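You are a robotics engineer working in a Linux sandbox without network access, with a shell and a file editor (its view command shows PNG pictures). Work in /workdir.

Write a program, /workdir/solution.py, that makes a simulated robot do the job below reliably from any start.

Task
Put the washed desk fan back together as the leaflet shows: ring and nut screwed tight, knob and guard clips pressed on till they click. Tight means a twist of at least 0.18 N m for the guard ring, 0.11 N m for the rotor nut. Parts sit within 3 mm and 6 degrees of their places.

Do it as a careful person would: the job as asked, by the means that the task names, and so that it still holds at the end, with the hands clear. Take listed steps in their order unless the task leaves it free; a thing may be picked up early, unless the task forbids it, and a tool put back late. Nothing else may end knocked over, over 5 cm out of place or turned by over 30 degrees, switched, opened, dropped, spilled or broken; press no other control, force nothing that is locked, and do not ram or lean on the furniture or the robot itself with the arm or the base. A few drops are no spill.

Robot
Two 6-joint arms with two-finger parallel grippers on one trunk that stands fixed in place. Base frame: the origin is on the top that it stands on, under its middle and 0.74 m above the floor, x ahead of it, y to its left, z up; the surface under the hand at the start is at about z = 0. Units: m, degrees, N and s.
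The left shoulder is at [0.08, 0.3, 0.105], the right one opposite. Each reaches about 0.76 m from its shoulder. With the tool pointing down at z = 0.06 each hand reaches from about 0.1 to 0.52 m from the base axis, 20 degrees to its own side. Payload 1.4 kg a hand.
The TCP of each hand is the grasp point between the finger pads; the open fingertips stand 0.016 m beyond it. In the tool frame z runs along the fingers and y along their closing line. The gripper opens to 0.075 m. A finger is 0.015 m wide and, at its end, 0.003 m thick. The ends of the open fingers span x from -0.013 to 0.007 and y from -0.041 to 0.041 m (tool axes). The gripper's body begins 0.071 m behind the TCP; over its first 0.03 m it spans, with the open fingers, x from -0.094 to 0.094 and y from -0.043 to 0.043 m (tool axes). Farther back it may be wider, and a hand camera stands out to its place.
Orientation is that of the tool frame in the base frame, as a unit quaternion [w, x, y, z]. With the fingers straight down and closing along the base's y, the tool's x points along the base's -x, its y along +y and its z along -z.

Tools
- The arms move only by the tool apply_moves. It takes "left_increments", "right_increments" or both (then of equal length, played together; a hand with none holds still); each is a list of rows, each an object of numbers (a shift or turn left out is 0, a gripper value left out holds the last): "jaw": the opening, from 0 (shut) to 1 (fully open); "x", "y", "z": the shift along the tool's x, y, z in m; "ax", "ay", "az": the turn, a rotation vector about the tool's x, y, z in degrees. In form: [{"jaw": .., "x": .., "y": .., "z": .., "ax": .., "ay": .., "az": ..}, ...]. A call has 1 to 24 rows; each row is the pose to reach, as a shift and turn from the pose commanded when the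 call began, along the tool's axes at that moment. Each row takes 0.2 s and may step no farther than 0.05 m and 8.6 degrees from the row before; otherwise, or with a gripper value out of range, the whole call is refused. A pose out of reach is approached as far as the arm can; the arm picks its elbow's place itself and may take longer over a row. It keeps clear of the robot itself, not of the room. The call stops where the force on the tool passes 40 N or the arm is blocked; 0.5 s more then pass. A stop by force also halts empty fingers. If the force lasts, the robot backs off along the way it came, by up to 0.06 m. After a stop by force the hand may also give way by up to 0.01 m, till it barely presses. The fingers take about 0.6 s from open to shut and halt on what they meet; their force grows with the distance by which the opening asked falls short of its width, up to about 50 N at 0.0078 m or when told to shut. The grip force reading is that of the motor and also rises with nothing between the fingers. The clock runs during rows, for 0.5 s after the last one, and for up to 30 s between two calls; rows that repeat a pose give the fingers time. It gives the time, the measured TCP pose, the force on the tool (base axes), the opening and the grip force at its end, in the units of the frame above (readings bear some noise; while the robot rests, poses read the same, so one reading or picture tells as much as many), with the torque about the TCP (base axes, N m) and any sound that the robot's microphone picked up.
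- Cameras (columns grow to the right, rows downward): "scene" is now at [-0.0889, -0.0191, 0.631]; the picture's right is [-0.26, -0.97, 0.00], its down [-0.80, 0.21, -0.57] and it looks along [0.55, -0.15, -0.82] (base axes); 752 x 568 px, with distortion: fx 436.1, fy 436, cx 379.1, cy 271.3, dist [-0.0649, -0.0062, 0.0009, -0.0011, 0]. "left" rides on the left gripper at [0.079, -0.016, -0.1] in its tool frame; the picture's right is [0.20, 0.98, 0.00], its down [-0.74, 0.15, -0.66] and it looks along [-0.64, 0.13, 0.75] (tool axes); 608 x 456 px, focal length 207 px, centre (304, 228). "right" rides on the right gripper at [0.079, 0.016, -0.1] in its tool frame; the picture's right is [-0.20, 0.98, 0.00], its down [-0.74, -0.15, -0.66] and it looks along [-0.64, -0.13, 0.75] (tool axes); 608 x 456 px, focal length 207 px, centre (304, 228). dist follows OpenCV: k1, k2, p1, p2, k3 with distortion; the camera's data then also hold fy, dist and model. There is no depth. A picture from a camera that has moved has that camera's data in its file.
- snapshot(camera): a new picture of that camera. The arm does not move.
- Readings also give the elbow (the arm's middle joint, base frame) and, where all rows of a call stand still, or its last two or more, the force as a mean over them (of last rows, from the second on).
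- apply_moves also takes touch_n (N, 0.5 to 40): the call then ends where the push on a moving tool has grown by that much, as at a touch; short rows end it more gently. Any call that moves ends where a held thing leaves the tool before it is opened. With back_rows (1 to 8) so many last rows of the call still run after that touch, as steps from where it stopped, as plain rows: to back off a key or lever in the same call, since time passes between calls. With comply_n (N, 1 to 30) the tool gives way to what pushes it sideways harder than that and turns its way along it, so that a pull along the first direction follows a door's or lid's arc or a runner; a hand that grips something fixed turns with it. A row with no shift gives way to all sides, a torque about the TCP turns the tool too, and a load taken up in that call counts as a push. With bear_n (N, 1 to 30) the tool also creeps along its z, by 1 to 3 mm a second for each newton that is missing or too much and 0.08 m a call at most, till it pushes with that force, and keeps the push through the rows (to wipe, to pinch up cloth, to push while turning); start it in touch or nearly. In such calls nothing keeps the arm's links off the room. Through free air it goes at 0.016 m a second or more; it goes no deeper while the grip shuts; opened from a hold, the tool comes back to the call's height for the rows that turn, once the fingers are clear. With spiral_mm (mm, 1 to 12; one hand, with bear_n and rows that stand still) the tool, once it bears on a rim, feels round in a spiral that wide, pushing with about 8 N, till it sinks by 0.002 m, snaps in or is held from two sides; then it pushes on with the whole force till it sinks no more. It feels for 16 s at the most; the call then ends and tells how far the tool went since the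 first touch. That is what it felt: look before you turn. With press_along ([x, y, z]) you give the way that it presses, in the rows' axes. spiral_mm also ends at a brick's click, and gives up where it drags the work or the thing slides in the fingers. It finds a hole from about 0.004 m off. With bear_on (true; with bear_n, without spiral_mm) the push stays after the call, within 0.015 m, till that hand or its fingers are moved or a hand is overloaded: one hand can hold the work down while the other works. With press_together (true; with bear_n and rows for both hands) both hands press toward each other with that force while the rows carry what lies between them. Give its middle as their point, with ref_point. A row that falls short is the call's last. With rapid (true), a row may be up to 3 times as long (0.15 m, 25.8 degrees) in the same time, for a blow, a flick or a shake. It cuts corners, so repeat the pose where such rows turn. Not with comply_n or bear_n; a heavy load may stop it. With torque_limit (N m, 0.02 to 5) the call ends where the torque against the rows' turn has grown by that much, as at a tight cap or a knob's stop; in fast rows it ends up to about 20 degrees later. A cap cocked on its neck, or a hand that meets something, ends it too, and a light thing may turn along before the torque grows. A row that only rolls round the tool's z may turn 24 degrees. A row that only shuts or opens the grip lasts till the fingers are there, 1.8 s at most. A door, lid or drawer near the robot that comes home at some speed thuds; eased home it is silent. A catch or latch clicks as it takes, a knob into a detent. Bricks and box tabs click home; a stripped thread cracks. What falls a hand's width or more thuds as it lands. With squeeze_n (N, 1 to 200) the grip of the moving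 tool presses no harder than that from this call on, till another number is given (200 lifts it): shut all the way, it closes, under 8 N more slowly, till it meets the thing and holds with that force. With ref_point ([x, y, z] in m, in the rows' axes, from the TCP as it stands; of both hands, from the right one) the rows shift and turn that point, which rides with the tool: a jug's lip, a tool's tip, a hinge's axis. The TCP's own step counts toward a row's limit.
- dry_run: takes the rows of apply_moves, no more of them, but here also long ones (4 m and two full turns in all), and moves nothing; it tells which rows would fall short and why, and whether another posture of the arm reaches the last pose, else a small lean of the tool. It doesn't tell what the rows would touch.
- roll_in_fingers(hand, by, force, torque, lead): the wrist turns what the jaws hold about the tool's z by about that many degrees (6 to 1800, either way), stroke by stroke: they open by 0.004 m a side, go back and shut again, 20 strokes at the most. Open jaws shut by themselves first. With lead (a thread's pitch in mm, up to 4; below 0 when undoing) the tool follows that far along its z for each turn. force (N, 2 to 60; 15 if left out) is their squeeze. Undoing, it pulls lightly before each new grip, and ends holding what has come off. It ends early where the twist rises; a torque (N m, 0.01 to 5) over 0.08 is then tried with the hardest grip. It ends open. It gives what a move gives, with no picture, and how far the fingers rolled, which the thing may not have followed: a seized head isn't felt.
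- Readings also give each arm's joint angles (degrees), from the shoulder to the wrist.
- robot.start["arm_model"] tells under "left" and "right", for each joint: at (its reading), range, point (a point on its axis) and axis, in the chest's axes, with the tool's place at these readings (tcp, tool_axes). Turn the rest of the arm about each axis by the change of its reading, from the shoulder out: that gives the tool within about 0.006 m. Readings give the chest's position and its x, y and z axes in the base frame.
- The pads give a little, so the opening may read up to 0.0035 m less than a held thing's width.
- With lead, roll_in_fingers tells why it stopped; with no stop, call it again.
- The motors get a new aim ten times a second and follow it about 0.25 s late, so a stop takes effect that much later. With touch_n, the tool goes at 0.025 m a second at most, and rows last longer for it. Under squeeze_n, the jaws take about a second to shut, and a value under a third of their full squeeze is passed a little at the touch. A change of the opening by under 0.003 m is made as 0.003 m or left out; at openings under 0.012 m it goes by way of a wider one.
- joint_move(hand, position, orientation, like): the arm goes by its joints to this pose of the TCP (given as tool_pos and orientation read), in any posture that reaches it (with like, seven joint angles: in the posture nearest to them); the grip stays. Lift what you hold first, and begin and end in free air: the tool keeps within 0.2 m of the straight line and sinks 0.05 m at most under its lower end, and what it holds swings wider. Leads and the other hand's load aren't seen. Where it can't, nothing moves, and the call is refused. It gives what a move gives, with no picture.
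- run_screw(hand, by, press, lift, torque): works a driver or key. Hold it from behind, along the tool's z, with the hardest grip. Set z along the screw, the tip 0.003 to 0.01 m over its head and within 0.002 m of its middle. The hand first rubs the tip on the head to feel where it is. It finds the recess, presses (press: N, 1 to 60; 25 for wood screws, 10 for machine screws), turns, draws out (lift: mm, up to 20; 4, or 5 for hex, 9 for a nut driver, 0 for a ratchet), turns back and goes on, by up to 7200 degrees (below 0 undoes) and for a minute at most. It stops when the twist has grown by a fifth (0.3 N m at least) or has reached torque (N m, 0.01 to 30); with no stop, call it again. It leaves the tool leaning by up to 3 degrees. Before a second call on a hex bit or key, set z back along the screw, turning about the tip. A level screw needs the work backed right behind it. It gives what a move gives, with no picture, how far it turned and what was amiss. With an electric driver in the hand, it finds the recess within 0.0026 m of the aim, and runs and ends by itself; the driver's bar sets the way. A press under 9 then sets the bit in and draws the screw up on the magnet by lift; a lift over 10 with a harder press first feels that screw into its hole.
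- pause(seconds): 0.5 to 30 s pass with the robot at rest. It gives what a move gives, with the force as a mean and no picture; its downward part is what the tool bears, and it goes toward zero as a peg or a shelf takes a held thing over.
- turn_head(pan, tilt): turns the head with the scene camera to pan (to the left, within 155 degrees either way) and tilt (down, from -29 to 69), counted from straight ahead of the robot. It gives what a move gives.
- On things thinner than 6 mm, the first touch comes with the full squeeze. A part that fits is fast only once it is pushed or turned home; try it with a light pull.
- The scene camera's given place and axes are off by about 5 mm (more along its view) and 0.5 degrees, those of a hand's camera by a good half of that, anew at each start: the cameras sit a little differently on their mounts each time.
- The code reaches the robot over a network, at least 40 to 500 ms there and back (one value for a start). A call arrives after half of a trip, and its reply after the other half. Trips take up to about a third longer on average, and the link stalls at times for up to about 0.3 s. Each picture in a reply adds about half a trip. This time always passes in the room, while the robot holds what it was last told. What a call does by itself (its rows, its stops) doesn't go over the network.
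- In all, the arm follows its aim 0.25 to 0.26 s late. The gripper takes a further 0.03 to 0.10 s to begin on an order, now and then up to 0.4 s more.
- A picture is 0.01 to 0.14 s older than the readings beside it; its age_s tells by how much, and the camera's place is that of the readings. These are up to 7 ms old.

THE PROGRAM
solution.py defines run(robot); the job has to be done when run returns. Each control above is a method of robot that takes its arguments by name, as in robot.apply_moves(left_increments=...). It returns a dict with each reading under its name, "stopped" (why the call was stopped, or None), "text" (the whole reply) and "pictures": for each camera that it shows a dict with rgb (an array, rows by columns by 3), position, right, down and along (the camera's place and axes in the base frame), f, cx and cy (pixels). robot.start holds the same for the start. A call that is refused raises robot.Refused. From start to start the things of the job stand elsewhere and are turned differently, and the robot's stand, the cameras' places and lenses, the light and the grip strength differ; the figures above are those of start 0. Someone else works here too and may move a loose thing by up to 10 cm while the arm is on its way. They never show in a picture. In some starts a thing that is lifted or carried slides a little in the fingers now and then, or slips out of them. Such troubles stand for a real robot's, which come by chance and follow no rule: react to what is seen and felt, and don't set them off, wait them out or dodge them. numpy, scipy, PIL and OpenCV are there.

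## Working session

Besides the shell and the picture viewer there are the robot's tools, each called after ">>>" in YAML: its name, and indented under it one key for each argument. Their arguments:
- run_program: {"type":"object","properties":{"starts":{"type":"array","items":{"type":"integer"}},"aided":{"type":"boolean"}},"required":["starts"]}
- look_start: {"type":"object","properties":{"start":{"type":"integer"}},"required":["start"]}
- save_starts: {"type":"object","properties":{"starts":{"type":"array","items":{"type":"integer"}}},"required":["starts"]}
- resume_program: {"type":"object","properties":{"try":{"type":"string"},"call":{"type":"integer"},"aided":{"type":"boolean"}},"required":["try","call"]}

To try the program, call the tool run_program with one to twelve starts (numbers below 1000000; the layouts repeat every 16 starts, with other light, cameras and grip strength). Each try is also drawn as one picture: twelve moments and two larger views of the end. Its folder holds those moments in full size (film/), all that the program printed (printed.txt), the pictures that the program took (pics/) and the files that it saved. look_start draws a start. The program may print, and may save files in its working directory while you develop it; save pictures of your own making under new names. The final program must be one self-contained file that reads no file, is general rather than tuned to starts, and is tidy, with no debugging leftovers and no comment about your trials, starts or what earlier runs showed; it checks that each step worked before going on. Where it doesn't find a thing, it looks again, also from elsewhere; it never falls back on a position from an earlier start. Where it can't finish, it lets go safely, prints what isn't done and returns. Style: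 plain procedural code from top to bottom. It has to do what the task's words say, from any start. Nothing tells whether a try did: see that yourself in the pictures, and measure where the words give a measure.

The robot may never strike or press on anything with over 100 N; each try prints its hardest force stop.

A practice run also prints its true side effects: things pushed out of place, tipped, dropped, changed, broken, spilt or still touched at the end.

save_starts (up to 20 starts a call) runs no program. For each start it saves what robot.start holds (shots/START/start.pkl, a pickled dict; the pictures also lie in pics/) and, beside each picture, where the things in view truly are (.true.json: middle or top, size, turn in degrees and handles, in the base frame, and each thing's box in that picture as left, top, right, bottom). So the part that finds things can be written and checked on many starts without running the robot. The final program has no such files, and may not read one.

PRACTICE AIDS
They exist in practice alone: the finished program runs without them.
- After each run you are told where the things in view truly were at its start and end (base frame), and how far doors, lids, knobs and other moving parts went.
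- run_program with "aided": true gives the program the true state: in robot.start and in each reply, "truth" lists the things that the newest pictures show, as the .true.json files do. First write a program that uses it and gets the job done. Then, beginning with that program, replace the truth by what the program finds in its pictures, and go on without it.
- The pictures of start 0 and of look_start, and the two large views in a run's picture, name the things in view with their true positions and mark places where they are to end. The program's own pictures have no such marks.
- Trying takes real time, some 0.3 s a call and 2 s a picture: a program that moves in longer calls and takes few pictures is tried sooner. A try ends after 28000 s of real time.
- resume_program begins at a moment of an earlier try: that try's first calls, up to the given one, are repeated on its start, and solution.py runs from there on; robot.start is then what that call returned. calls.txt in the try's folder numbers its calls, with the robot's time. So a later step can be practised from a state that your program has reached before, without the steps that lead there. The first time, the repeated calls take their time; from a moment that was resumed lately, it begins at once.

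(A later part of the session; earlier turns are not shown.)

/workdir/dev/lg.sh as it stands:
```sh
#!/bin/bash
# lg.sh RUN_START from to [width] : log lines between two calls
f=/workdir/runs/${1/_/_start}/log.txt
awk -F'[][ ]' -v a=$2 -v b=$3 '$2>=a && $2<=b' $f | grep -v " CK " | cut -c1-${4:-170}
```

View /workdir/v/a.png

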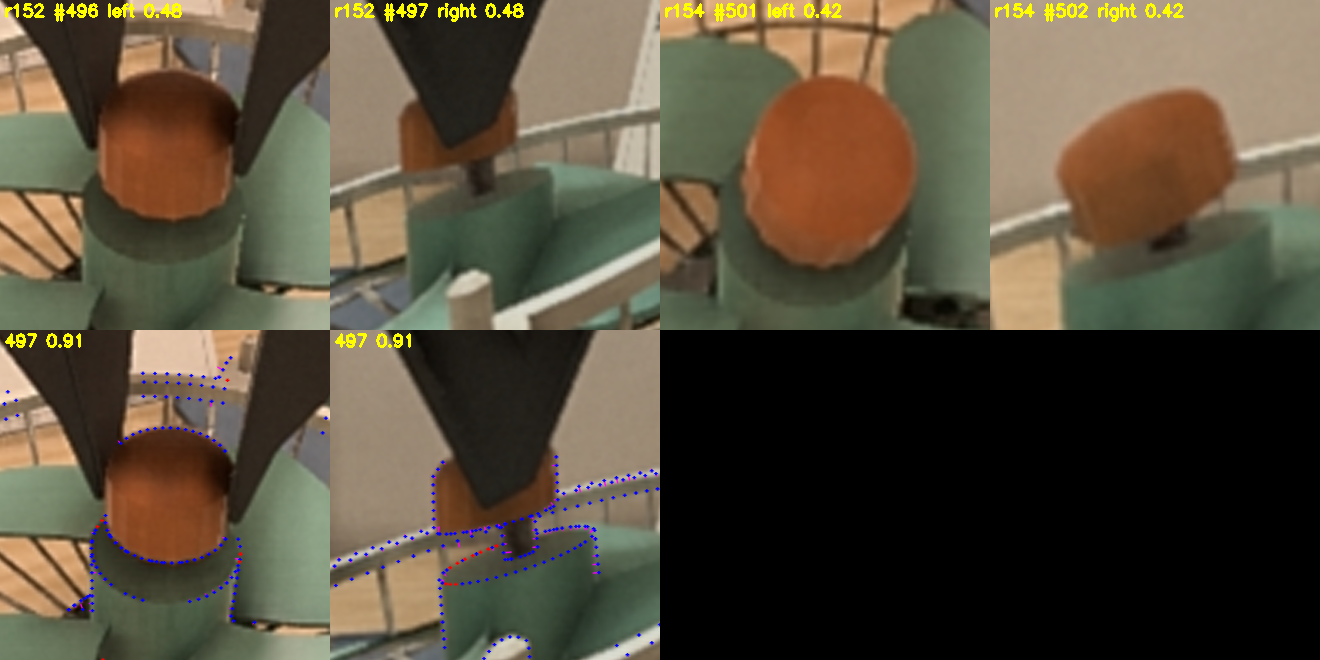

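>>> run_program:
  starts: [156,157,158,159,167,170]
  aided: true

```text
start 156: the program ran to its end; ended at 1184 s after 614 calls; force stops 0; side effects: none; picture: runs/045_start156/film.png
truly, at the start (base frame, m): desk fan body middle [0.427, -0.057, 0.084], turned -87.0 degrees; rear guard middle [0.458, 0.343, 0.036], turned -57.0 degrees; fan rotor middle [0.304, -0.279, 0.02], turned -55.0 degrees; front guard middle [0.447, -0.432, 0.029], turned -90.0 degrees; speed knob middle [0.244, 0.142, 0.013], turned -44.0 degrees; guard ring middle [0.462, 0.154, 0.011], turned -91.0 degrees; rotor nut middle [0.309, 0.183, 0.015], turned 62.0 degrees; guard clip middle [0.232, 0.33, 0.013], turned 83.0 degrees; guard clip middle [0.232, 0.296, 0.013], turned 53.0 degrees; guard clip middle [0.318, -0.462, 0.013], turned 32.0 degrees; guard clip middle [0.31, -0.412, 0.013], turned 25.0 degrees; left fan tray middle [0.374, 0.265, 0.006], turned -91.0 degrees; right fan tray middle [0.385, -0.365, 0.006], turned -90.0 degrees; daisy t-shirt middle [0.332, 0.587, 0.044], its own corners (two of the hem, then the upper outer ends) [[0.34, 0.493, 0.003], [0.314, 0.597, 0.002], [0.461, 0.506, 0.012], [0.273, 0.518, 0.001]], the middle of its top edge [0.364, 0.697, 0.005], 12% lying open; desk fan leaflet middle [0.647, -0.045, 0.133], turned -90.0 degrees
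truly, at the end (base frame, m): desk fan body middle [0.239, -0.026, 0.084], turned -96.0 degrees; rear guard middle [0.272, -0.03, 0.136], turned -95.0 degrees; fan rotor middle [0.273, -0.029, 0.141], turned -6.0 degrees; front guard middle [0.273, -0.029, 0.177], turned -4.0 degrees; speed knob middle [0.161, -0.019, 0.03], turned -74.0 degrees; guard ring middle [0.273, -0.029, 0.115], turned -143.0 degrees; rotor nut middle [0.273, -0.029, 0.166], turned 39.0 degrees; guard clip middle [0.232, 0.33, 0.013], turned 83.0 degrees; guard clip middle [0.232, 0.296, 0.013], turned 53.0 degrees; guard clip middle [0.318, -0.462, 0.013], turned 32.0 degrees; guard clip middle [0.31, -0.412, 0.013], turned 25.0 degrees; daisy t-shirt middle [0.332, 0.587, 0.044], its own corners (two of the hem, then the upper outer ends) [[0.34, 0.493, 0.003], [0.314, 0.597, 0.002], [0.461, 0.506, 0.012], [0.273, 0.518, 0.001]], the middle of its top edge [0.364, 0.697, 0.005], 12% lying open; right fan tray middle [0.385, -0.365, 0.006], turned -90.0 degrees; left fan tray middle [0.374, 0.265, 0.006], turned -91.0 degrees
Setback: the body met something.
Setback: the fan is not where it was.
)(Logged(robot))
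         ~~~~~~~~~~~~~~^^^^^^^^^^^^^^^
  File "/workdir/src/j_main.py", line 102, in run
    while steps and attempt(*steps[0]):
                    ~~~~~~~^^^^^^^^^^^
  File "/workdir/dev/devlib.py", line 40, in g
    try: r = f(*a, **k)
             ~^^^^^^^^^
  File "/workdir/src/j_main.py", line 90, in attempt
    survey()
    ~~~~~~^^
  File "/workdir/src/g_survey.py", line 233, in survey
    fit_fan(seeing(views, part('body'))[:3], [STEADY] * 3)
    ~~~~~~~^^^^^^^^^^^^^^^^^^^^^^^^^^^^^^^^^^^^^^^^^^^^^^^
  File "/workdir/dev/devlib.py", line 44, in g
    if after: after(r, *a, **k)
              ~~~~~^^^^^^^^^^^^
  File "<string>", line 17, in <lambda>
KeyError: 'lugs'

start 157: the program ran to its end; ended at 2015 s after 1096 calls; force stops 0; side effects: none; picture: runs/045_start157/film.png
truly, at the start (base frame, m): desk fan body middle [0.419, 0.2, 0.084], turned -88.0 degrees; rear guard middle [0.443, 0.537, 0.036], turned -90.0 degrees; fan rotor middle [0.304, -0.079, 0.02], turned -55.0 degrees; front guard middle [0.447, -0.232, 0.029], turned -90.0 degrees; speed knob middle [0.385, 0.343, 0.013], turned 114.0 degrees; guard ring middle [0.475, 0.365, 0.011], turned -90.0 degrees; rotor nut middle [0.339, 0.391, 0.015], turned 90.0 degrees; guard clip middle [0.261, 0.461, 0.013], turned -66.0 degrees; guard clip middle [0.22, 0.298, 0.008], turned -55.0 degrees; guard clip middle [0.212, -0.313, 0.008], turned 132.0 degrees; guard clip middle [0.335, -0.222, 0.013], turned -56.0 degrees; right fan tray middle [0.385, -0.165, 0.006], turned -90.0 degrees; left fan tray middle [0.385, 0.475, 0.006], turned -90.0 degrees; desk fan leaflet middle [0.647, 0.155, 0.133], turned -90.0 degrees
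truly, at the end (base frame, m): desk fan body middle [0.232, 0.141, 0.084], turned -90.0 degrees; rear guard middle [0.265, 0.141, 0.136], turned 180.0 degrees; fan rotor middle [0.266, 0.141, 0.141], turned -8.0 degrees; front guard middle [0.265, 0.141, 0.177], turned 0.0 degrees; speed knob middle [0.154, 0.14, 0.03], turned 5.0 degrees; guard ring middle [0.266, 0.141, 0.115], turned -150.0 degrees; rotor nut middle [0.266, 0.141, 0.166], turned 34.0 degrees; guard clip middle [0.337, 0.07, 0.165], turned -149.0 degrees; guard clip middle [0.194, 0.213, 0.165], turned -25.0 degrees; guard clip middle [0.208, 0.049, 0.007], turned -40.0 degrees; guard clip middle [0.194, 0.07, 0.165], turned 176.0 degrees; left fan tray middle [0.385, 0.475, 0.006], turned -90.0 degrees; right fan tray middle [0.385, -0.165, 0.006], turned -90.0 degrees; daisy t-shirt middle [0.332, 0.787, 0.044], its own corners (two of the hem, then the upper outer ends) [[0.34, 0.693, 0.003], [0.314, 0.797, 0.002], [0.461, 0.706, 0.012], [0.273, 0.718, 0.001]], the middle of its top edge [0.364, 0.897, 0.005], 12% lying open
Setback: the ring has been moved.
Setback: the clip has been moved.
Setback: it found no way there; nothing moved.
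Setback: the clip is not where it was seen.
Setback: the clip does not click.
Setback: cannot look at the clip.
Setback: cannot look at the clip.
Setback: cannot look at the clip.
Setback: cannot look at the clip.
Setback: cannot look at the clip.
Setback: cannot look at the clip.
Setback: cannot look at the clip.
Not done: mount clip

start 158: the program ran to its end; ended at 1650 s after 876 calls; force stops 0; side effects: none; picture: runs/045_start158/film.png
truly, at the start (base frame, m): desk fan body middle [0.415, 0.162, 0.084], turned -93.0 degrees; rear guard middle [0.492, 0.547, 0.036], turned -37.0 degrees; fan rotor middle [0.304, -0.079, 0.02], turned -55.0 degrees; front guard middle [0.447, -0.232, 0.029], turned -90.0 degrees; guard ring middle [0.451, 0.372, 0.011], turned 85.0 degrees; rotor nut middle [0.321, 0.36, 0.015], turned -23.0 degrees; guard clip middle [0.263, 0.297, 0.008], turned 14.0 degrees; guard clip middle [0.296, 0.401, 0.013], turned 89.0 degrees; guard clip middle [0.211, -0.334, 0.008], turned -108.0 degrees; guard clip middle [0.254, -0.215, 0.013], turned -64.0 degrees; right fan tray middle [0.385, -0.165, 0.006], turned -90.0 degrees; left fan tray middle [0.385, 0.475, 0.006], turned -90.0 degrees; desk fan leaflet middle [0.647, 0.155, 0.133], turned -90.0 degrees
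truly, at the end (base frame, m): desk fan body middle [0.231, 0.144, 0.084], turned -94.0 degrees; rear guard middle [0.265, 0.141, 0.136], turned -94.0 degrees; fan rotor middle [0.265, 0.141, 0.141], turned -6.0 degrees; front guard middle [0.265, 0.14, 0.177], turned -4.0 degrees; speed knob middle [0.153, 0.15, 0.03], turned 128.0 degrees; guard ring middle [0.265, 0.141, 0.115], turned 36.0 degrees; rotor nut middle [0.265, 0.141, 0.166], turned -67.0 degrees; guard clip middle [0.198, 0.217, 0.165], turned 46.0 degrees; guard clip middle [0.341, 0.207, 0.165], turned 105.0 degrees; guard clip middle [0.188, 0.075, 0.165], turned -140.0 degrees; guard clip middle [0.331, 0.065, 0.165], turned -17.0 degrees; left fan tray middle [0.385, 0.475, 0.006], turned -90.0 degrees; right fan tray middle [0.385, -0.165, 0.006], turned -90.0 degrees; daisy t-shirt middle [0.332, 0.787, 0.044], its own corners (two of the hem, then the upper outer ends) [[0.34, 0.693, 0.003], [0.314, 0.797, 0.002], [0.461, 0.706, 0.012], [0.273, 0.718, 0.001]], the middle of its top edge [0.364, 0.897, 0.005], 12% lying open
Setback: the rear guard does not sit right.
Setback: cannot lift the rotor.
The fan is put together.

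start 159: the program ran to its end; ended at 2810 s after 1211 calls; force stops 0; side effects: none; picture: runs/045_start159/film.png
truly, at the start (base frame, m): desk fan body middle [0.422, -0.08, 0.084], turned 95.0 degrees; rear guard middle [0.365, 0.378, 0.036], turned 2.0 degrees; fan rotor middle [0.292, -0.298, 0.02], turned -53.0 degrees; front guard middle [0.44, -0.446, 0.029], turned -88.0 degrees; speed knob middle [0.376, 0.168, 0.013], turned -88.0 degrees; guard ring middle [0.442, 0.164, 0.011], turned -74.0 degrees; rotor nut middle [0.301, 0.137, 0.015], turned -35.0 degrees; guard clip middle [0.24, 0.128, 0.013], turned 4.0 degrees; guard clip middle [0.269, 0.245, 0.013], turned -86.0 degrees; guard clip middle [0.317, -0.532, 0.013], turned -37.0 degrees; left fan tray middle [0.368, 0.272, 0.006], turned -87.0 degrees; right fan tray middle [0.376, -0.381, 0.006], turned -88.0 degrees; daisy t-shirt middle [0.332, 0.587, 0.044], its own corners (two of the hem, then the upper outer ends) [[0.34, 0.493, 0.003], [0.314, 0.597, 0.002], [0.461, 0.506, 0.012], [0.273, 0.518, 0.001]], the middle of its top edge [0.364, 0.697, 0.005], 12% lying open; desk fan leaflet middle [0.647, -0.045, 0.133], turned -90.0 degrees
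truly, at the end (base frame, m): desk fan body middle [0.287, -0.032, 0.084], turned 94.0 degrees; rear guard middle [0.253, -0.035, 0.136], turned -86.0 degrees; fan rotor middle [0.253, -0.035, 0.141], turned 3.0 degrees; front guard middle [0.253, -0.035, 0.177], turned 4.0 degrees; guard ring middle [0.253, -0.035, 0.115], turned -117.0 degrees; rotor nut middle [0.253, -0.035, 0.166], turned -56.0 degrees; guard clip middle [0.404, -0.338, 0.013], turned 0.0 degrees; guard clip middle [0.178, 0.032, 0.165], turned -160.0 degrees; guard clip middle [0.186, -0.111, 0.165], turned -73.0 degrees; guard clip middle [0.317, -0.532, 0.013], turned -37.0 degrees; daisy t-shirt middle [0.332, 0.587, 0.044], its own corners (two of the hem, then the upper outer ends) [[0.34, 0.493, 0.003], [0.314, 0.597, 0.002], [0.461, 0.506, 0.012], [0.273, 0.518, 0.001]], the middle of its top edge [0.364, 0.697, 0.005], 12% lying open; right fan tray middle [0.376, -0.381, 0.006], turned -88.0 degrees; left fan tray middle [0.368, 0.272, 0.006], turned -87.0 degrees
Setback: the fan is not where it was.
Setback: the clip does not click.
Setback: the fan is not where it was.
Setback: the fan is not where it was.
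Setback: the fan is not where it was.
Setback: the fan is not where it was.
Setback: the fan is not where it was.
Setback: the fan is not where it was.
Not done: mount clip, mount clip

start 167: the program ran to its end; ended at 1608 s after 795 calls; force stops 0; side effects: none; picture: runs/045_start167/film.png
truly, at the start (base frame, m): desk fan body middle [0.41, 0.186, 0.084], turned -88.0 degrees; rear guard middle [0.449, 0.523, 0.036], turned -6.0 degrees; fan rotor middle [0.304, -0.079, 0.02], turned -55.0 degrees; front guard middle [0.447, -0.232, 0.029], turned -90.0 degrees; speed knob middle [0.253, 0.551, 0.013], turned 30.0 degrees; guard ring middle [0.475, 0.365, 0.011], turned -90.0 degrees; rotor nut middle [0.41, 0.386, 0.015], turned 18.0 degrees; guard clip middle [0.321, 0.453, 0.013], turned -171.0 degrees; guard clip middle [0.388, 0.297, 0.008], turned 40.0 degrees; guard clip middle [0.243, -0.316, 0.013], turned 16.0 degrees; guard clip middle [0.482, -0.12, 0.013], turned 16.0 degrees; right fan tray middle [0.385, -0.165, 0.006], turned -90.0 degrees; left fan tray middle [0.385, 0.475, 0.006], turned -90.0 degrees; desk fan leaflet middle [0.647, 0.155, 0.133], turned -90.0 degrees
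truly, at the end (base frame, m): desk fan body middle [0.239, 0.159, 0.084], turned -92.0 degrees; rear guard middle [0.272, 0.158, 0.136], turned -92.0 degrees; fan rotor middle [0.273, 0.158, 0.141], turned -10.0 degrees; front guard middle [0.272, 0.158, 0.177], turned -2.0 degrees; speed knob middle [0.161, 0.161, 0.03], turned -43.0 degrees; guard ring middle [0.273, 0.158, 0.115], turned -140.0 degrees; rotor nut middle [0.273, 0.158, 0.166], turned -28.0 degrees; guard clip middle [0.203, 0.232, 0.165], turned 108.0 degrees; guard clip middle [0.342, 0.084, 0.165], turned -97.0 degrees; guard clip middle [0.199, 0.089, 0.165], turned 13.0 degrees; guard clip middle [0.346, 0.227, 0.165], turned 175.0 degrees; left fan tray middle [0.385, 0.475, 0.006], turned -90.0 degrees; right fan tray middle [0.385, -0.165, 0.006], turned -90.0 degrees; daisy t-shirt middle [0.332, 0.787, 0.044], its own corners (two of the hem, then the upper outer ends) [[0.34, 0.693, 0.003], [0.314, 0.797, 0.002], [0.461, 0.706, 0.012], [0.273, 0.718, 0.001]], the middle of its top edge [0.364, 0.897, 0.005], 12% lying open
The fan is put together.

start 170: the program ran to its end; ended at 1735 s after 844 calls; force stops 0; side effects: none; picture: runs/045_start170/film.png
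truly, at the start (base frame, m): desk fan body middle [0.423, -0.152, 0.084], turned -82.0 degrees; rear guard middle [0.441, 0.268, 0.036], turned -99.0 degrees; fan rotor middle [0.304, -0.379, 0.02], turned -55.0 degrees; front guard middle [0.447, -0.532, 0.029], turned -90.0 degrees; speed knob middle [0.217, -0.002, 0.008], turned 21.0 degrees; guard ring middle [0.498, -0.014, 0.006], turned 117.0 degrees; rotor nut middle [0.261, 0.268, 0.015], turned -10.0 degrees; guard clip middle [0.213, 0.151, 0.008], turned -59.0 degrees; guard clip middle [0.287, 0.133, 0.013], turned -9.0 degrees; guard clip middle [0.239, -0.654, 0.007], turned -174.0 degrees; guard clip middle [0.276, -0.658, 0.007], turned -1.0 degrees; left fan tray middle [0.385, 0.175, 0.006], turned -90.0 degrees; right fan tray middle [0.385, -0.465, 0.006], turned -90.0 degrees; daisy t-shirt middle [0.332, 0.487, 0.044], its own corners (two of the hem, then the upper outer ends) [[0.34, 0.393, 0.003], [0.314, 0.497, 0.002], [0.461, 0.406, 0.012], [0.273, 0.418, 0.001]], the middle of its top edge [0.364, 0.597, 0.005], 12% lying open; desk fan leaflet middle [0.647, -0.145, 0.133], turned -90.0 degrees
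truly, at the end (base frame, m): desk fan body middle [0.313, -0.127, 0.084], turned -78.0 degrees; rear guard middle [0.347, -0.12, 0.136], turned -166.0 degrees; fan rotor middle [0.347, -0.119, 0.141], turned 12.0 degrees; front guard middle [0.347, -0.119, 0.177], turned 14.0 degrees; speed knob middle [0.237, -0.144, 0.03], turned 11.0 degrees; guard ring middle [0.347, -0.12, 0.115], turned 62.0 degrees; rotor nut middle [0.347, -0.12, 0.166], turned -9.0 degrees; guard clip middle [0.26, -0.068, 0.165], turned -102.0 degrees; guard clip middle [0.399, -0.033, 0.165], turned -57.0 degrees; guard clip middle [0.295, -0.206, 0.165], turned 5.0 degrees; guard clip middle [0.433, -0.172, 0.165], turned 113.0 degrees; daisy t-shirt middle [0.332, 0.487, 0.044], its own corners (two of the hem, then the upper outer ends) [[0.34, 0.393, 0.003], [0.314, 0.497, 0.002], [0.461, 0.406, 0.012], [0.273, 0.418, 0.001]], the middle of its top edge [0.364, 0.597, 0.005], 12% lying open; right fan tray middle [0.385, -0.465, 0.006], turned -90.0 degrees; left fan tray middle [0.385, 0.175, 0.006], turned -90.0 degrees
The fan is put together.
```

```bash
cd /workdir; grep -c ERR runs/045_start156/log.txt; dev/lg.sh 045_156 60 130 170 | grep -v "load\|line_up" | head -30; echo ...; dev/lg.sh 045_156 560 700 170 | head -30
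```

```text
29
[64 114] examine right body (458.5 -58.1 -0.1 | 0.0 0.1 -177.4) f0.90 T(461 -55 0 | tilt 0 yaw -177) d3
[64 114] spot (260.0 -30.0 0.0 | -0.0 0.0 -177.4)
[64 114] choose right body merit 0.93 tilt 20 aside 11 -11 pinch [  0.     0.   117.69]
[70 125] take right body f0.92 gap 24.8 grip err [-0.79 -0.   -0.11] d4
[71 125]   >> apply_moves stopped in row 5 (right hand): the held thing left the tool; the commanded pose is now the measured one stopped in row 5 (right hand): the held 
[71 127] TROUBLE the body met something
[93 163] fan (460.0 -58.0 -0.6 | 0.0 -0.1 -177.8) f0.87 l0.94 d6
[93 163] found body 0.62 (460 -58) front guard 0.66 (449 -438) rear guard 0.68 (458 339) rotor 0.84 (305 -279) ring 0.85 (461 153) nut 0.87 (308 180) knob 0.85 (245 141) 
[99 178] examine right body (458.4 -58.6 0.4 | 0.1 0.1 -177.7) f0.88 T(461 -57 0 | tilt 0 yaw -178) d7
[99 178] spot (260.0 -30.0 0.0 | -0.0 0.0 -177.7)
[99 178] choose right body merit 0.93 tilt 20 aside 11 -11 pinch [  0.     0.   117.69]
[107 191] take right body f0.94 gap 24.8 grip err [ 1.71 -0.    2.83] d8
[119 217] examine right body (266.9 -28.7 -0.3 | 0.1 0.2 178.6) f0.92 T(270 -27 0 | tilt 0 yaw 178) d9
[119 217] ===== mount knob
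[127 238]   rim at 30
[127 238] examine left knob (240.2 139.0 7.1 | -0.1 -0.8 -5.7) f0.94 T(244 142 5 | tilt 0 yaw -44) d19
[127 238] choose left knob merit 0.96 tilt 17 aside -4 2 pinch [ 0.    0.   10.92]
...
[561 1090]   load front guard f0.61 dgrip [-0.1 -0.1 -0.  -0.  -0.   0. ] rel (1.6 0.6 173.0 | -0.8 0.3 -88.4) w0.55 fan f0.59 l0.72 ERR -0.0 0.3 -0.0 tilt 1 d259
[564 1093]   load front guard f0.61 dgrip [ 0.  0.  0.  0. -0. -0.] rel (0.6 1.5 172.8 | -0.5 0.5 -87.3) w0.54 fan f0.63 l0.78 ERR -0.8 0.1 -0.2 tilt 1 d267
[565 1096]   dip 13.8 True [-0.7, -1.8, -0.3]
[567 1096] fan (270.0 -31.2 0.0 | 0.1 0.1 172.8) f0.00 l0.78 d282
[567 1096] TROUBLE the fan is not where it was
[567 1096]   load front guard f0.68 dgrip [ 0.1  0.   0.1 -0.1  0.2 -0. ] d282
[592 1146] found body 0.42 (260 -18) clip 0.90 (308 -417) clip 0.90 (317 -465) clip 0.86 (230 294) clip 0.85 (233 330) back 0.56 {'left': np.float64(0.58), 'right': np.fl
[614 1184] found body 0.48 (203 -33) clip 0.93 (308 -417) clip 0.93 (317 -465) clip 0.92 (233 294) clip 0.87 (233 330) back 0.56 {'left': np.float64(0.58), 'right': np.fl
[614 1184] Traceback (most recent call last):
```

```bash
cd /workdir && dev/lg.sh 045_159 560 1000 175 | grep -v "line_up\|press\|found" | head -70
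```

```text
[569 1338] fan (252.2 -33.9 0.4 | -0.0 0.1 4.8) f0.79 l0.86 d249
[575 1355] fan (252.4 -34.0 1.4 | 0.0 0.0 4.7) f0.83 l0.95 d251
[575 1355] stray False front guard (-0.0 -0.2 144.2 | -2.3 0.8 89.0) f0.29 l0.61 d253
[581 1373] examine right front guard (440.4 -444.3 4.8 | 0.1 0.3 2.0) f0.90 T(440 -446 5 | tilt 0 yaw -88) d254
[581 1373] choose right front guard merit 0.92 tilt 24 aside -7 11 pinch [-0.   -0.   43.42]
[590 1390] take right front guard f0.84 gap 42.8 grip err [-1.23 -0.    0.4 ] d255
[592 1393]   load front guard f0.70 dgrip [-0.6 -0.1  0.2  0.4 -0.1 -0.2] d256
[595 1408] watch left True dist 251
[597 1408]   load front guard f0.63 dgrip [-0.2  0.2  0.1 -0.2  0.  -0.1] rel (1.8 -1.0 180.5 | -0.6 0.2 89.6) w0.61 fan f0.66 l0.83 ERR 0.0 -0.0 0.5 tilt 1 d265
[604 1420]   load front guard f0.64 dgrip [-0.2  0.1  0.2 -0.1 -0.3  0.1] rel (-0.9 -1.3 171.4 | 0.9 -0.5 90.0) w0.65 fan f0.62 l0.70 ERR 0.1 0.9 0.4 tilt 1 d273
[605 1425]   dip 12.4 True [0.3, -0.9, 0.1]
[607 1425]   load front guard f0.50 dgrip [ 0.1  0.   0.  -0.2  0.3 -0.1] rel (0.4 1.1 159.7 | -0.5 1.0 89.9) w0.34 fan f0.48 l0.52 ERR -0.1 1.0 -0.3 tilt 1 d293
[613 1436] fan (250.9 -34.0 2.5 | 0.2 0.4 5.1) f0.56 l0.79 d295
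[613 1436] inspect True front guard (-0.3 0.2 152.7 | -0.1 0.0 89.9) f0.62 l0.77 T(253 -34 153 | tilt 0 yaw 5) T(253 -34 0 | tilt 0 yaw 4) d296
[613 1436] ===== mount clip
[620 1457] examine left clip (266.0 245.6 6.1 | -0.8 0.2 7.6) f0.85 T(269 245 5 | tilt 0 yaw -86) d306
[620 1457] choose left clip merit 0.74 tilt 43 aside 44 23 pinch [ 0.    0.   12.48]
[626 1474] take left clip f0.87 gap 13.3 grip err [ 0.35 -0.    0.34] d307
[628 1476]   load clip f0.78 dgrip [-0.5  0.  -0.1  0.  -0.9 -0. ] d308
[630 1489] watch right True dist 197
[632 1489]   load clip f0.81 dgrip [-0.1  0.1  0.7 -0.   1.   0. ] rel (-73.1 71.2 180.8 | 1.2 0.7 -70.0) w0.97 fan f0.66 l0.73 ERR 0.4 1.3 0.3 tilt 1 d312
[639 1499]   load clip f0.79 dgrip [-0.2 -0.1  0.3 -0.   0.1  0. ] rel (-72.2 71.9 172.8 | 0.3 0.5 -69.7) w0.99 fan f0.64 l0.75 ERR 0.2 1.3 0.3 tilt 0 d316
[645 1507]   load clip f0.90 dgrip [ 0.1  0.3 -0.1 -0.1  0.1  0.1] rel (-71.8 73.6 172.3 | 1.0 -0.0 -70.5) w1.00 fan f0.65 l0.73 ERR 0.4 0.8 -0.2 tilt 1 d320
[646 1512]   dip 9.7 True [-0.1, 1.0, -1.7]
[648 1512]   load clip f0.96 dgrip [ 0.1 -0.1 -0.2  0.   0.1 -0. ] rel (-71.8 71.5 162.7 | 3.1 0.3 -70.2) w0.93 fan f0.65 l0.74 ERR 0.5 0.5 0.2 tilt 2 d324
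[653 1520]   >> apply_moves None heard: snap
[657 1529] ===== mount clip
[665 1552]   rim at 10
[665 1552] examine right clip (229.7 -465.6 6.0 | -0.9 -0.9 -1.3) f0.90 T(229 -466 5 | tilt 0 yaw -118) d334
[665 1552] choose right clip merit 0.74 tilt 41 aside 44 -12 pinch [ 0.    0.   12.45]
[671 1568] take right clip f0.60 gap 13.3 grip err [ 0.36 -0.    0.03] d335
[673 1571]   load clip f0.67 dgrip [-0.3  0.2 -0.2 -0.  -0.1  0. ] d336
[675 1583] watch left True dist 231
[677 1583]   load clip f0.95 dgrip [-0.3  0.3  0.8 -0.1  0.9  0.1] rel (-70.1 -71.7 182.1 | -0.5 0.9 39.9) w0.85 fan f0.66 l0.75 ERR -0.7 1.4 -0.4 tilt 1 d341
[684 1594]   load clip f0.89 dgrip [ 0.1  0.1 -0.1 -0.   0.6  0. ] rel (-73.0 -73.1 172.2 | -0.3 0.3 40.5) w0.85 fan f0.67 l0.74 ERR -1.5 0.7 -0.3 tilt 0 d345
[685 1598]   dip 10.0 True [-1.9, -2.7, 2.6]
[687 1598]   load clip f0.86 dgrip [ 0.3  0.1 -0.  -0.   1.1  0. ] rel (-71.7 -70.2 164.9 | -2.7 2.3 40.6) w0.80 fan f0.65 l0.70 ERR -1.2 1.0 -0.6 tilt 2 d349
[693 1608]   >> apply_moves None heard: snap
[697 1617] ===== mount clip
[704 1637]   rim at 23
[704 1637] examine left clip (238.1 128.6 6.8 | -0.9 -1.9 -3.3) f0.83 T(240 128 5 | tilt 0 yaw 4) d359
[704 1637] choose left clip merit 0.39 tilt 44 aside -81 -62 pinch [ 0.   -0.   12.48]
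[711 1655] take left clip f0.94 gap 13.3 grip err [-0.36  0.   -0.32] d360
[713 1658]   load clip f0.85 dgrip [-0.1 -0.   0.2  0.  -0.9 -0. ] d361
[715 1669] watch right True dist 214
[717 1669]   load clip f0.86 dgrip [-0.  -0.2  0.1  0.1 -0.3 -0.1] rel (72.7 73.0 182.6 | -0.1 0.1 10.2) w0.95 fan f0.57 l0.63 ERR 0.5 0.5 0.1 tilt 2 d365
[723 1678]   load clip f0.65 dgrip [ 1.   0.1 -2.2  0.  -1.7 -0. ] rel (71.0 74.7 174.2 | -1.9 0.3 9.7) w0.50 fan f0.57 l0.64 ERR 1.9 3.2 1.7 tilt 1 d373
[729 1686]   load clip f0.68 dgrip [-1.9 -0.1  2.9  0.  -1.  -0. ] rel (68.2 69.5 172.1 | -3.4 1.0 8.6) w0.50 fan f0.57 l0.65 ERR 0.4 0.2 0.6 tilt 1 d381
[735 1695]   load clip f0.69 dgrip [ 2.5  0.3 -0.5  0.8 10.5  0.6] rel (73.3 75.2 169.3 | 7.8 -3.9 7.9) w0.48 fan f0.57 l0.69 ERR 1.5 0.6 -0.3 tilt 1 d390
[741 1703]   load clip f0.63 dgrip [-0.5  0.2  0.4  0.   0.5 -0. ] rel (71.2 72.1 173.5 | 0.9 -0.3 7.1) w0.44 fan f0.59 l0.67 ERR 1.1 0.3 -1.0 tilt 7 d398
[742 1708]   dip 10.8 True [-3.6, 0.3, 0.2]
[744 1708]   load clip f0.65 dgrip [ 2.5 -0.1 -5.  -0.   1.9 -0. ] rel (75.4 75.9 167.0 | 3.3 0.1 7.0) w0.55 fan f0.60 l0.68 ERR 2.4 5.0 0.5 tilt 7 d406
[747 1712]   load clip f0.67 dgrip [ 0.4 -0.1  0.5  0.1 -1.  -0.1] rel (74.3 76.2 174.5 | 1.7 -0.5 7.4) w0.50 fan f0.59 l0.67 ERR 2.2 5.4 0.0 tilt 7 d414
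[753 1721]   load clip f0.65 dgrip [ 2.2  0.1 -2.5  0.   0.1 -0. ] rel (72.6 76.9 173.5 | 1.1 0.9 7.5) w0.46 fan f0.61 l0.69 ERR 3.9 8.1 0.0 tilt 9 d422
[759 1730]   load clip f0.53 dgrip [-0.9 -0.  -0.9  0.  -0.2 -0. ] rel (70.5 73.2 174.3 | -1.1 1.1 8.2) w0.50 fan f0.59 l0.68 ERR 4.1 8.4 0.8 tilt 10 d432
[760 1735]   dip 12.0 True [-2.1, 0.8, -0.7]
[762 1735]   load clip f0.59 dgrip [-1.5  0.1  2.   0.  -0.3  0. ] rel (72.8 69.1 164.0 | -0.9 2.4 8.3) w0.52 fan f0.57 l0.68 ERR 3.6 6.5 0.5 tilt 10 d442
[774 1757] TROUBLE the clip does not click
[799 1813] fan (252.0 -33.8 0.3 | 0.1 0.0 4.0) f0.67 l0.71 d444
[828 1880] fan (252.2 -34.7 0.9 | -0.1 -0.1 4.2) f0.65 l0.73 d446
[828 1880] stray True clip (73.0 61.7 158.4 | -2.4 3.1 5.2) f0.82 l0.00 d448
[829 1887] choose left clip none
[829 1887] choose right clip merit 0.14 tilt 24 aside -3 1 pinch [-0.    0.   12.11]
[836 1903] take right clip f0.75 gap 13.3 grip err [0.57 0.   1.35] d449
[840 1917] watch left True dist 227
[842 1917]   load clip f0.63 dgrip [-1.1  0.2 -0.6 -0.   1.8  0. ] rel (72.8 71.0 178.8 | -1.0 1.7 10.3) w0.14 fan f0.58 l0.57 ERR 1.0 -0.4 -5.7 tilt 5 d469
[846 1924]   load clip f0.70 dgrip [ 0.4  0.2 -0.5 -0.   1.   0. ] rel (70.2 67.0 167.1 | 1.0 1.3 8.4) w0.20 fan f0.47 l0.55 ERR 1.3 -3.9 -10.4 tilt 2 d489
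[852 1934]   load clip f0.72 dgrip [-2.4 -0.2  3.9  0.1  0.6 -0. ] rel (71.8 68.9 168.0 | 2.0 0.5 9.4) w0.38 fan f0.45 l0.60 ERR 1.6 -6.0 -12.5 tilt 1 d497
[858 1942]   load clip f0.60 dgrip [ 2.5  0.2 -4.   0.   0.5 -0. ] rel (65.5 61.8 174.6 | 3.0 0.2 9.4) w0.09 fan f0.42 l0.52 ERR -4.9 -15.3 -8.9 tilt 0 d517
[862 1950] fan (252.9 -25.0 13.4 | -2.0 0.7 3.7) f0.00 l0.52 d532
```

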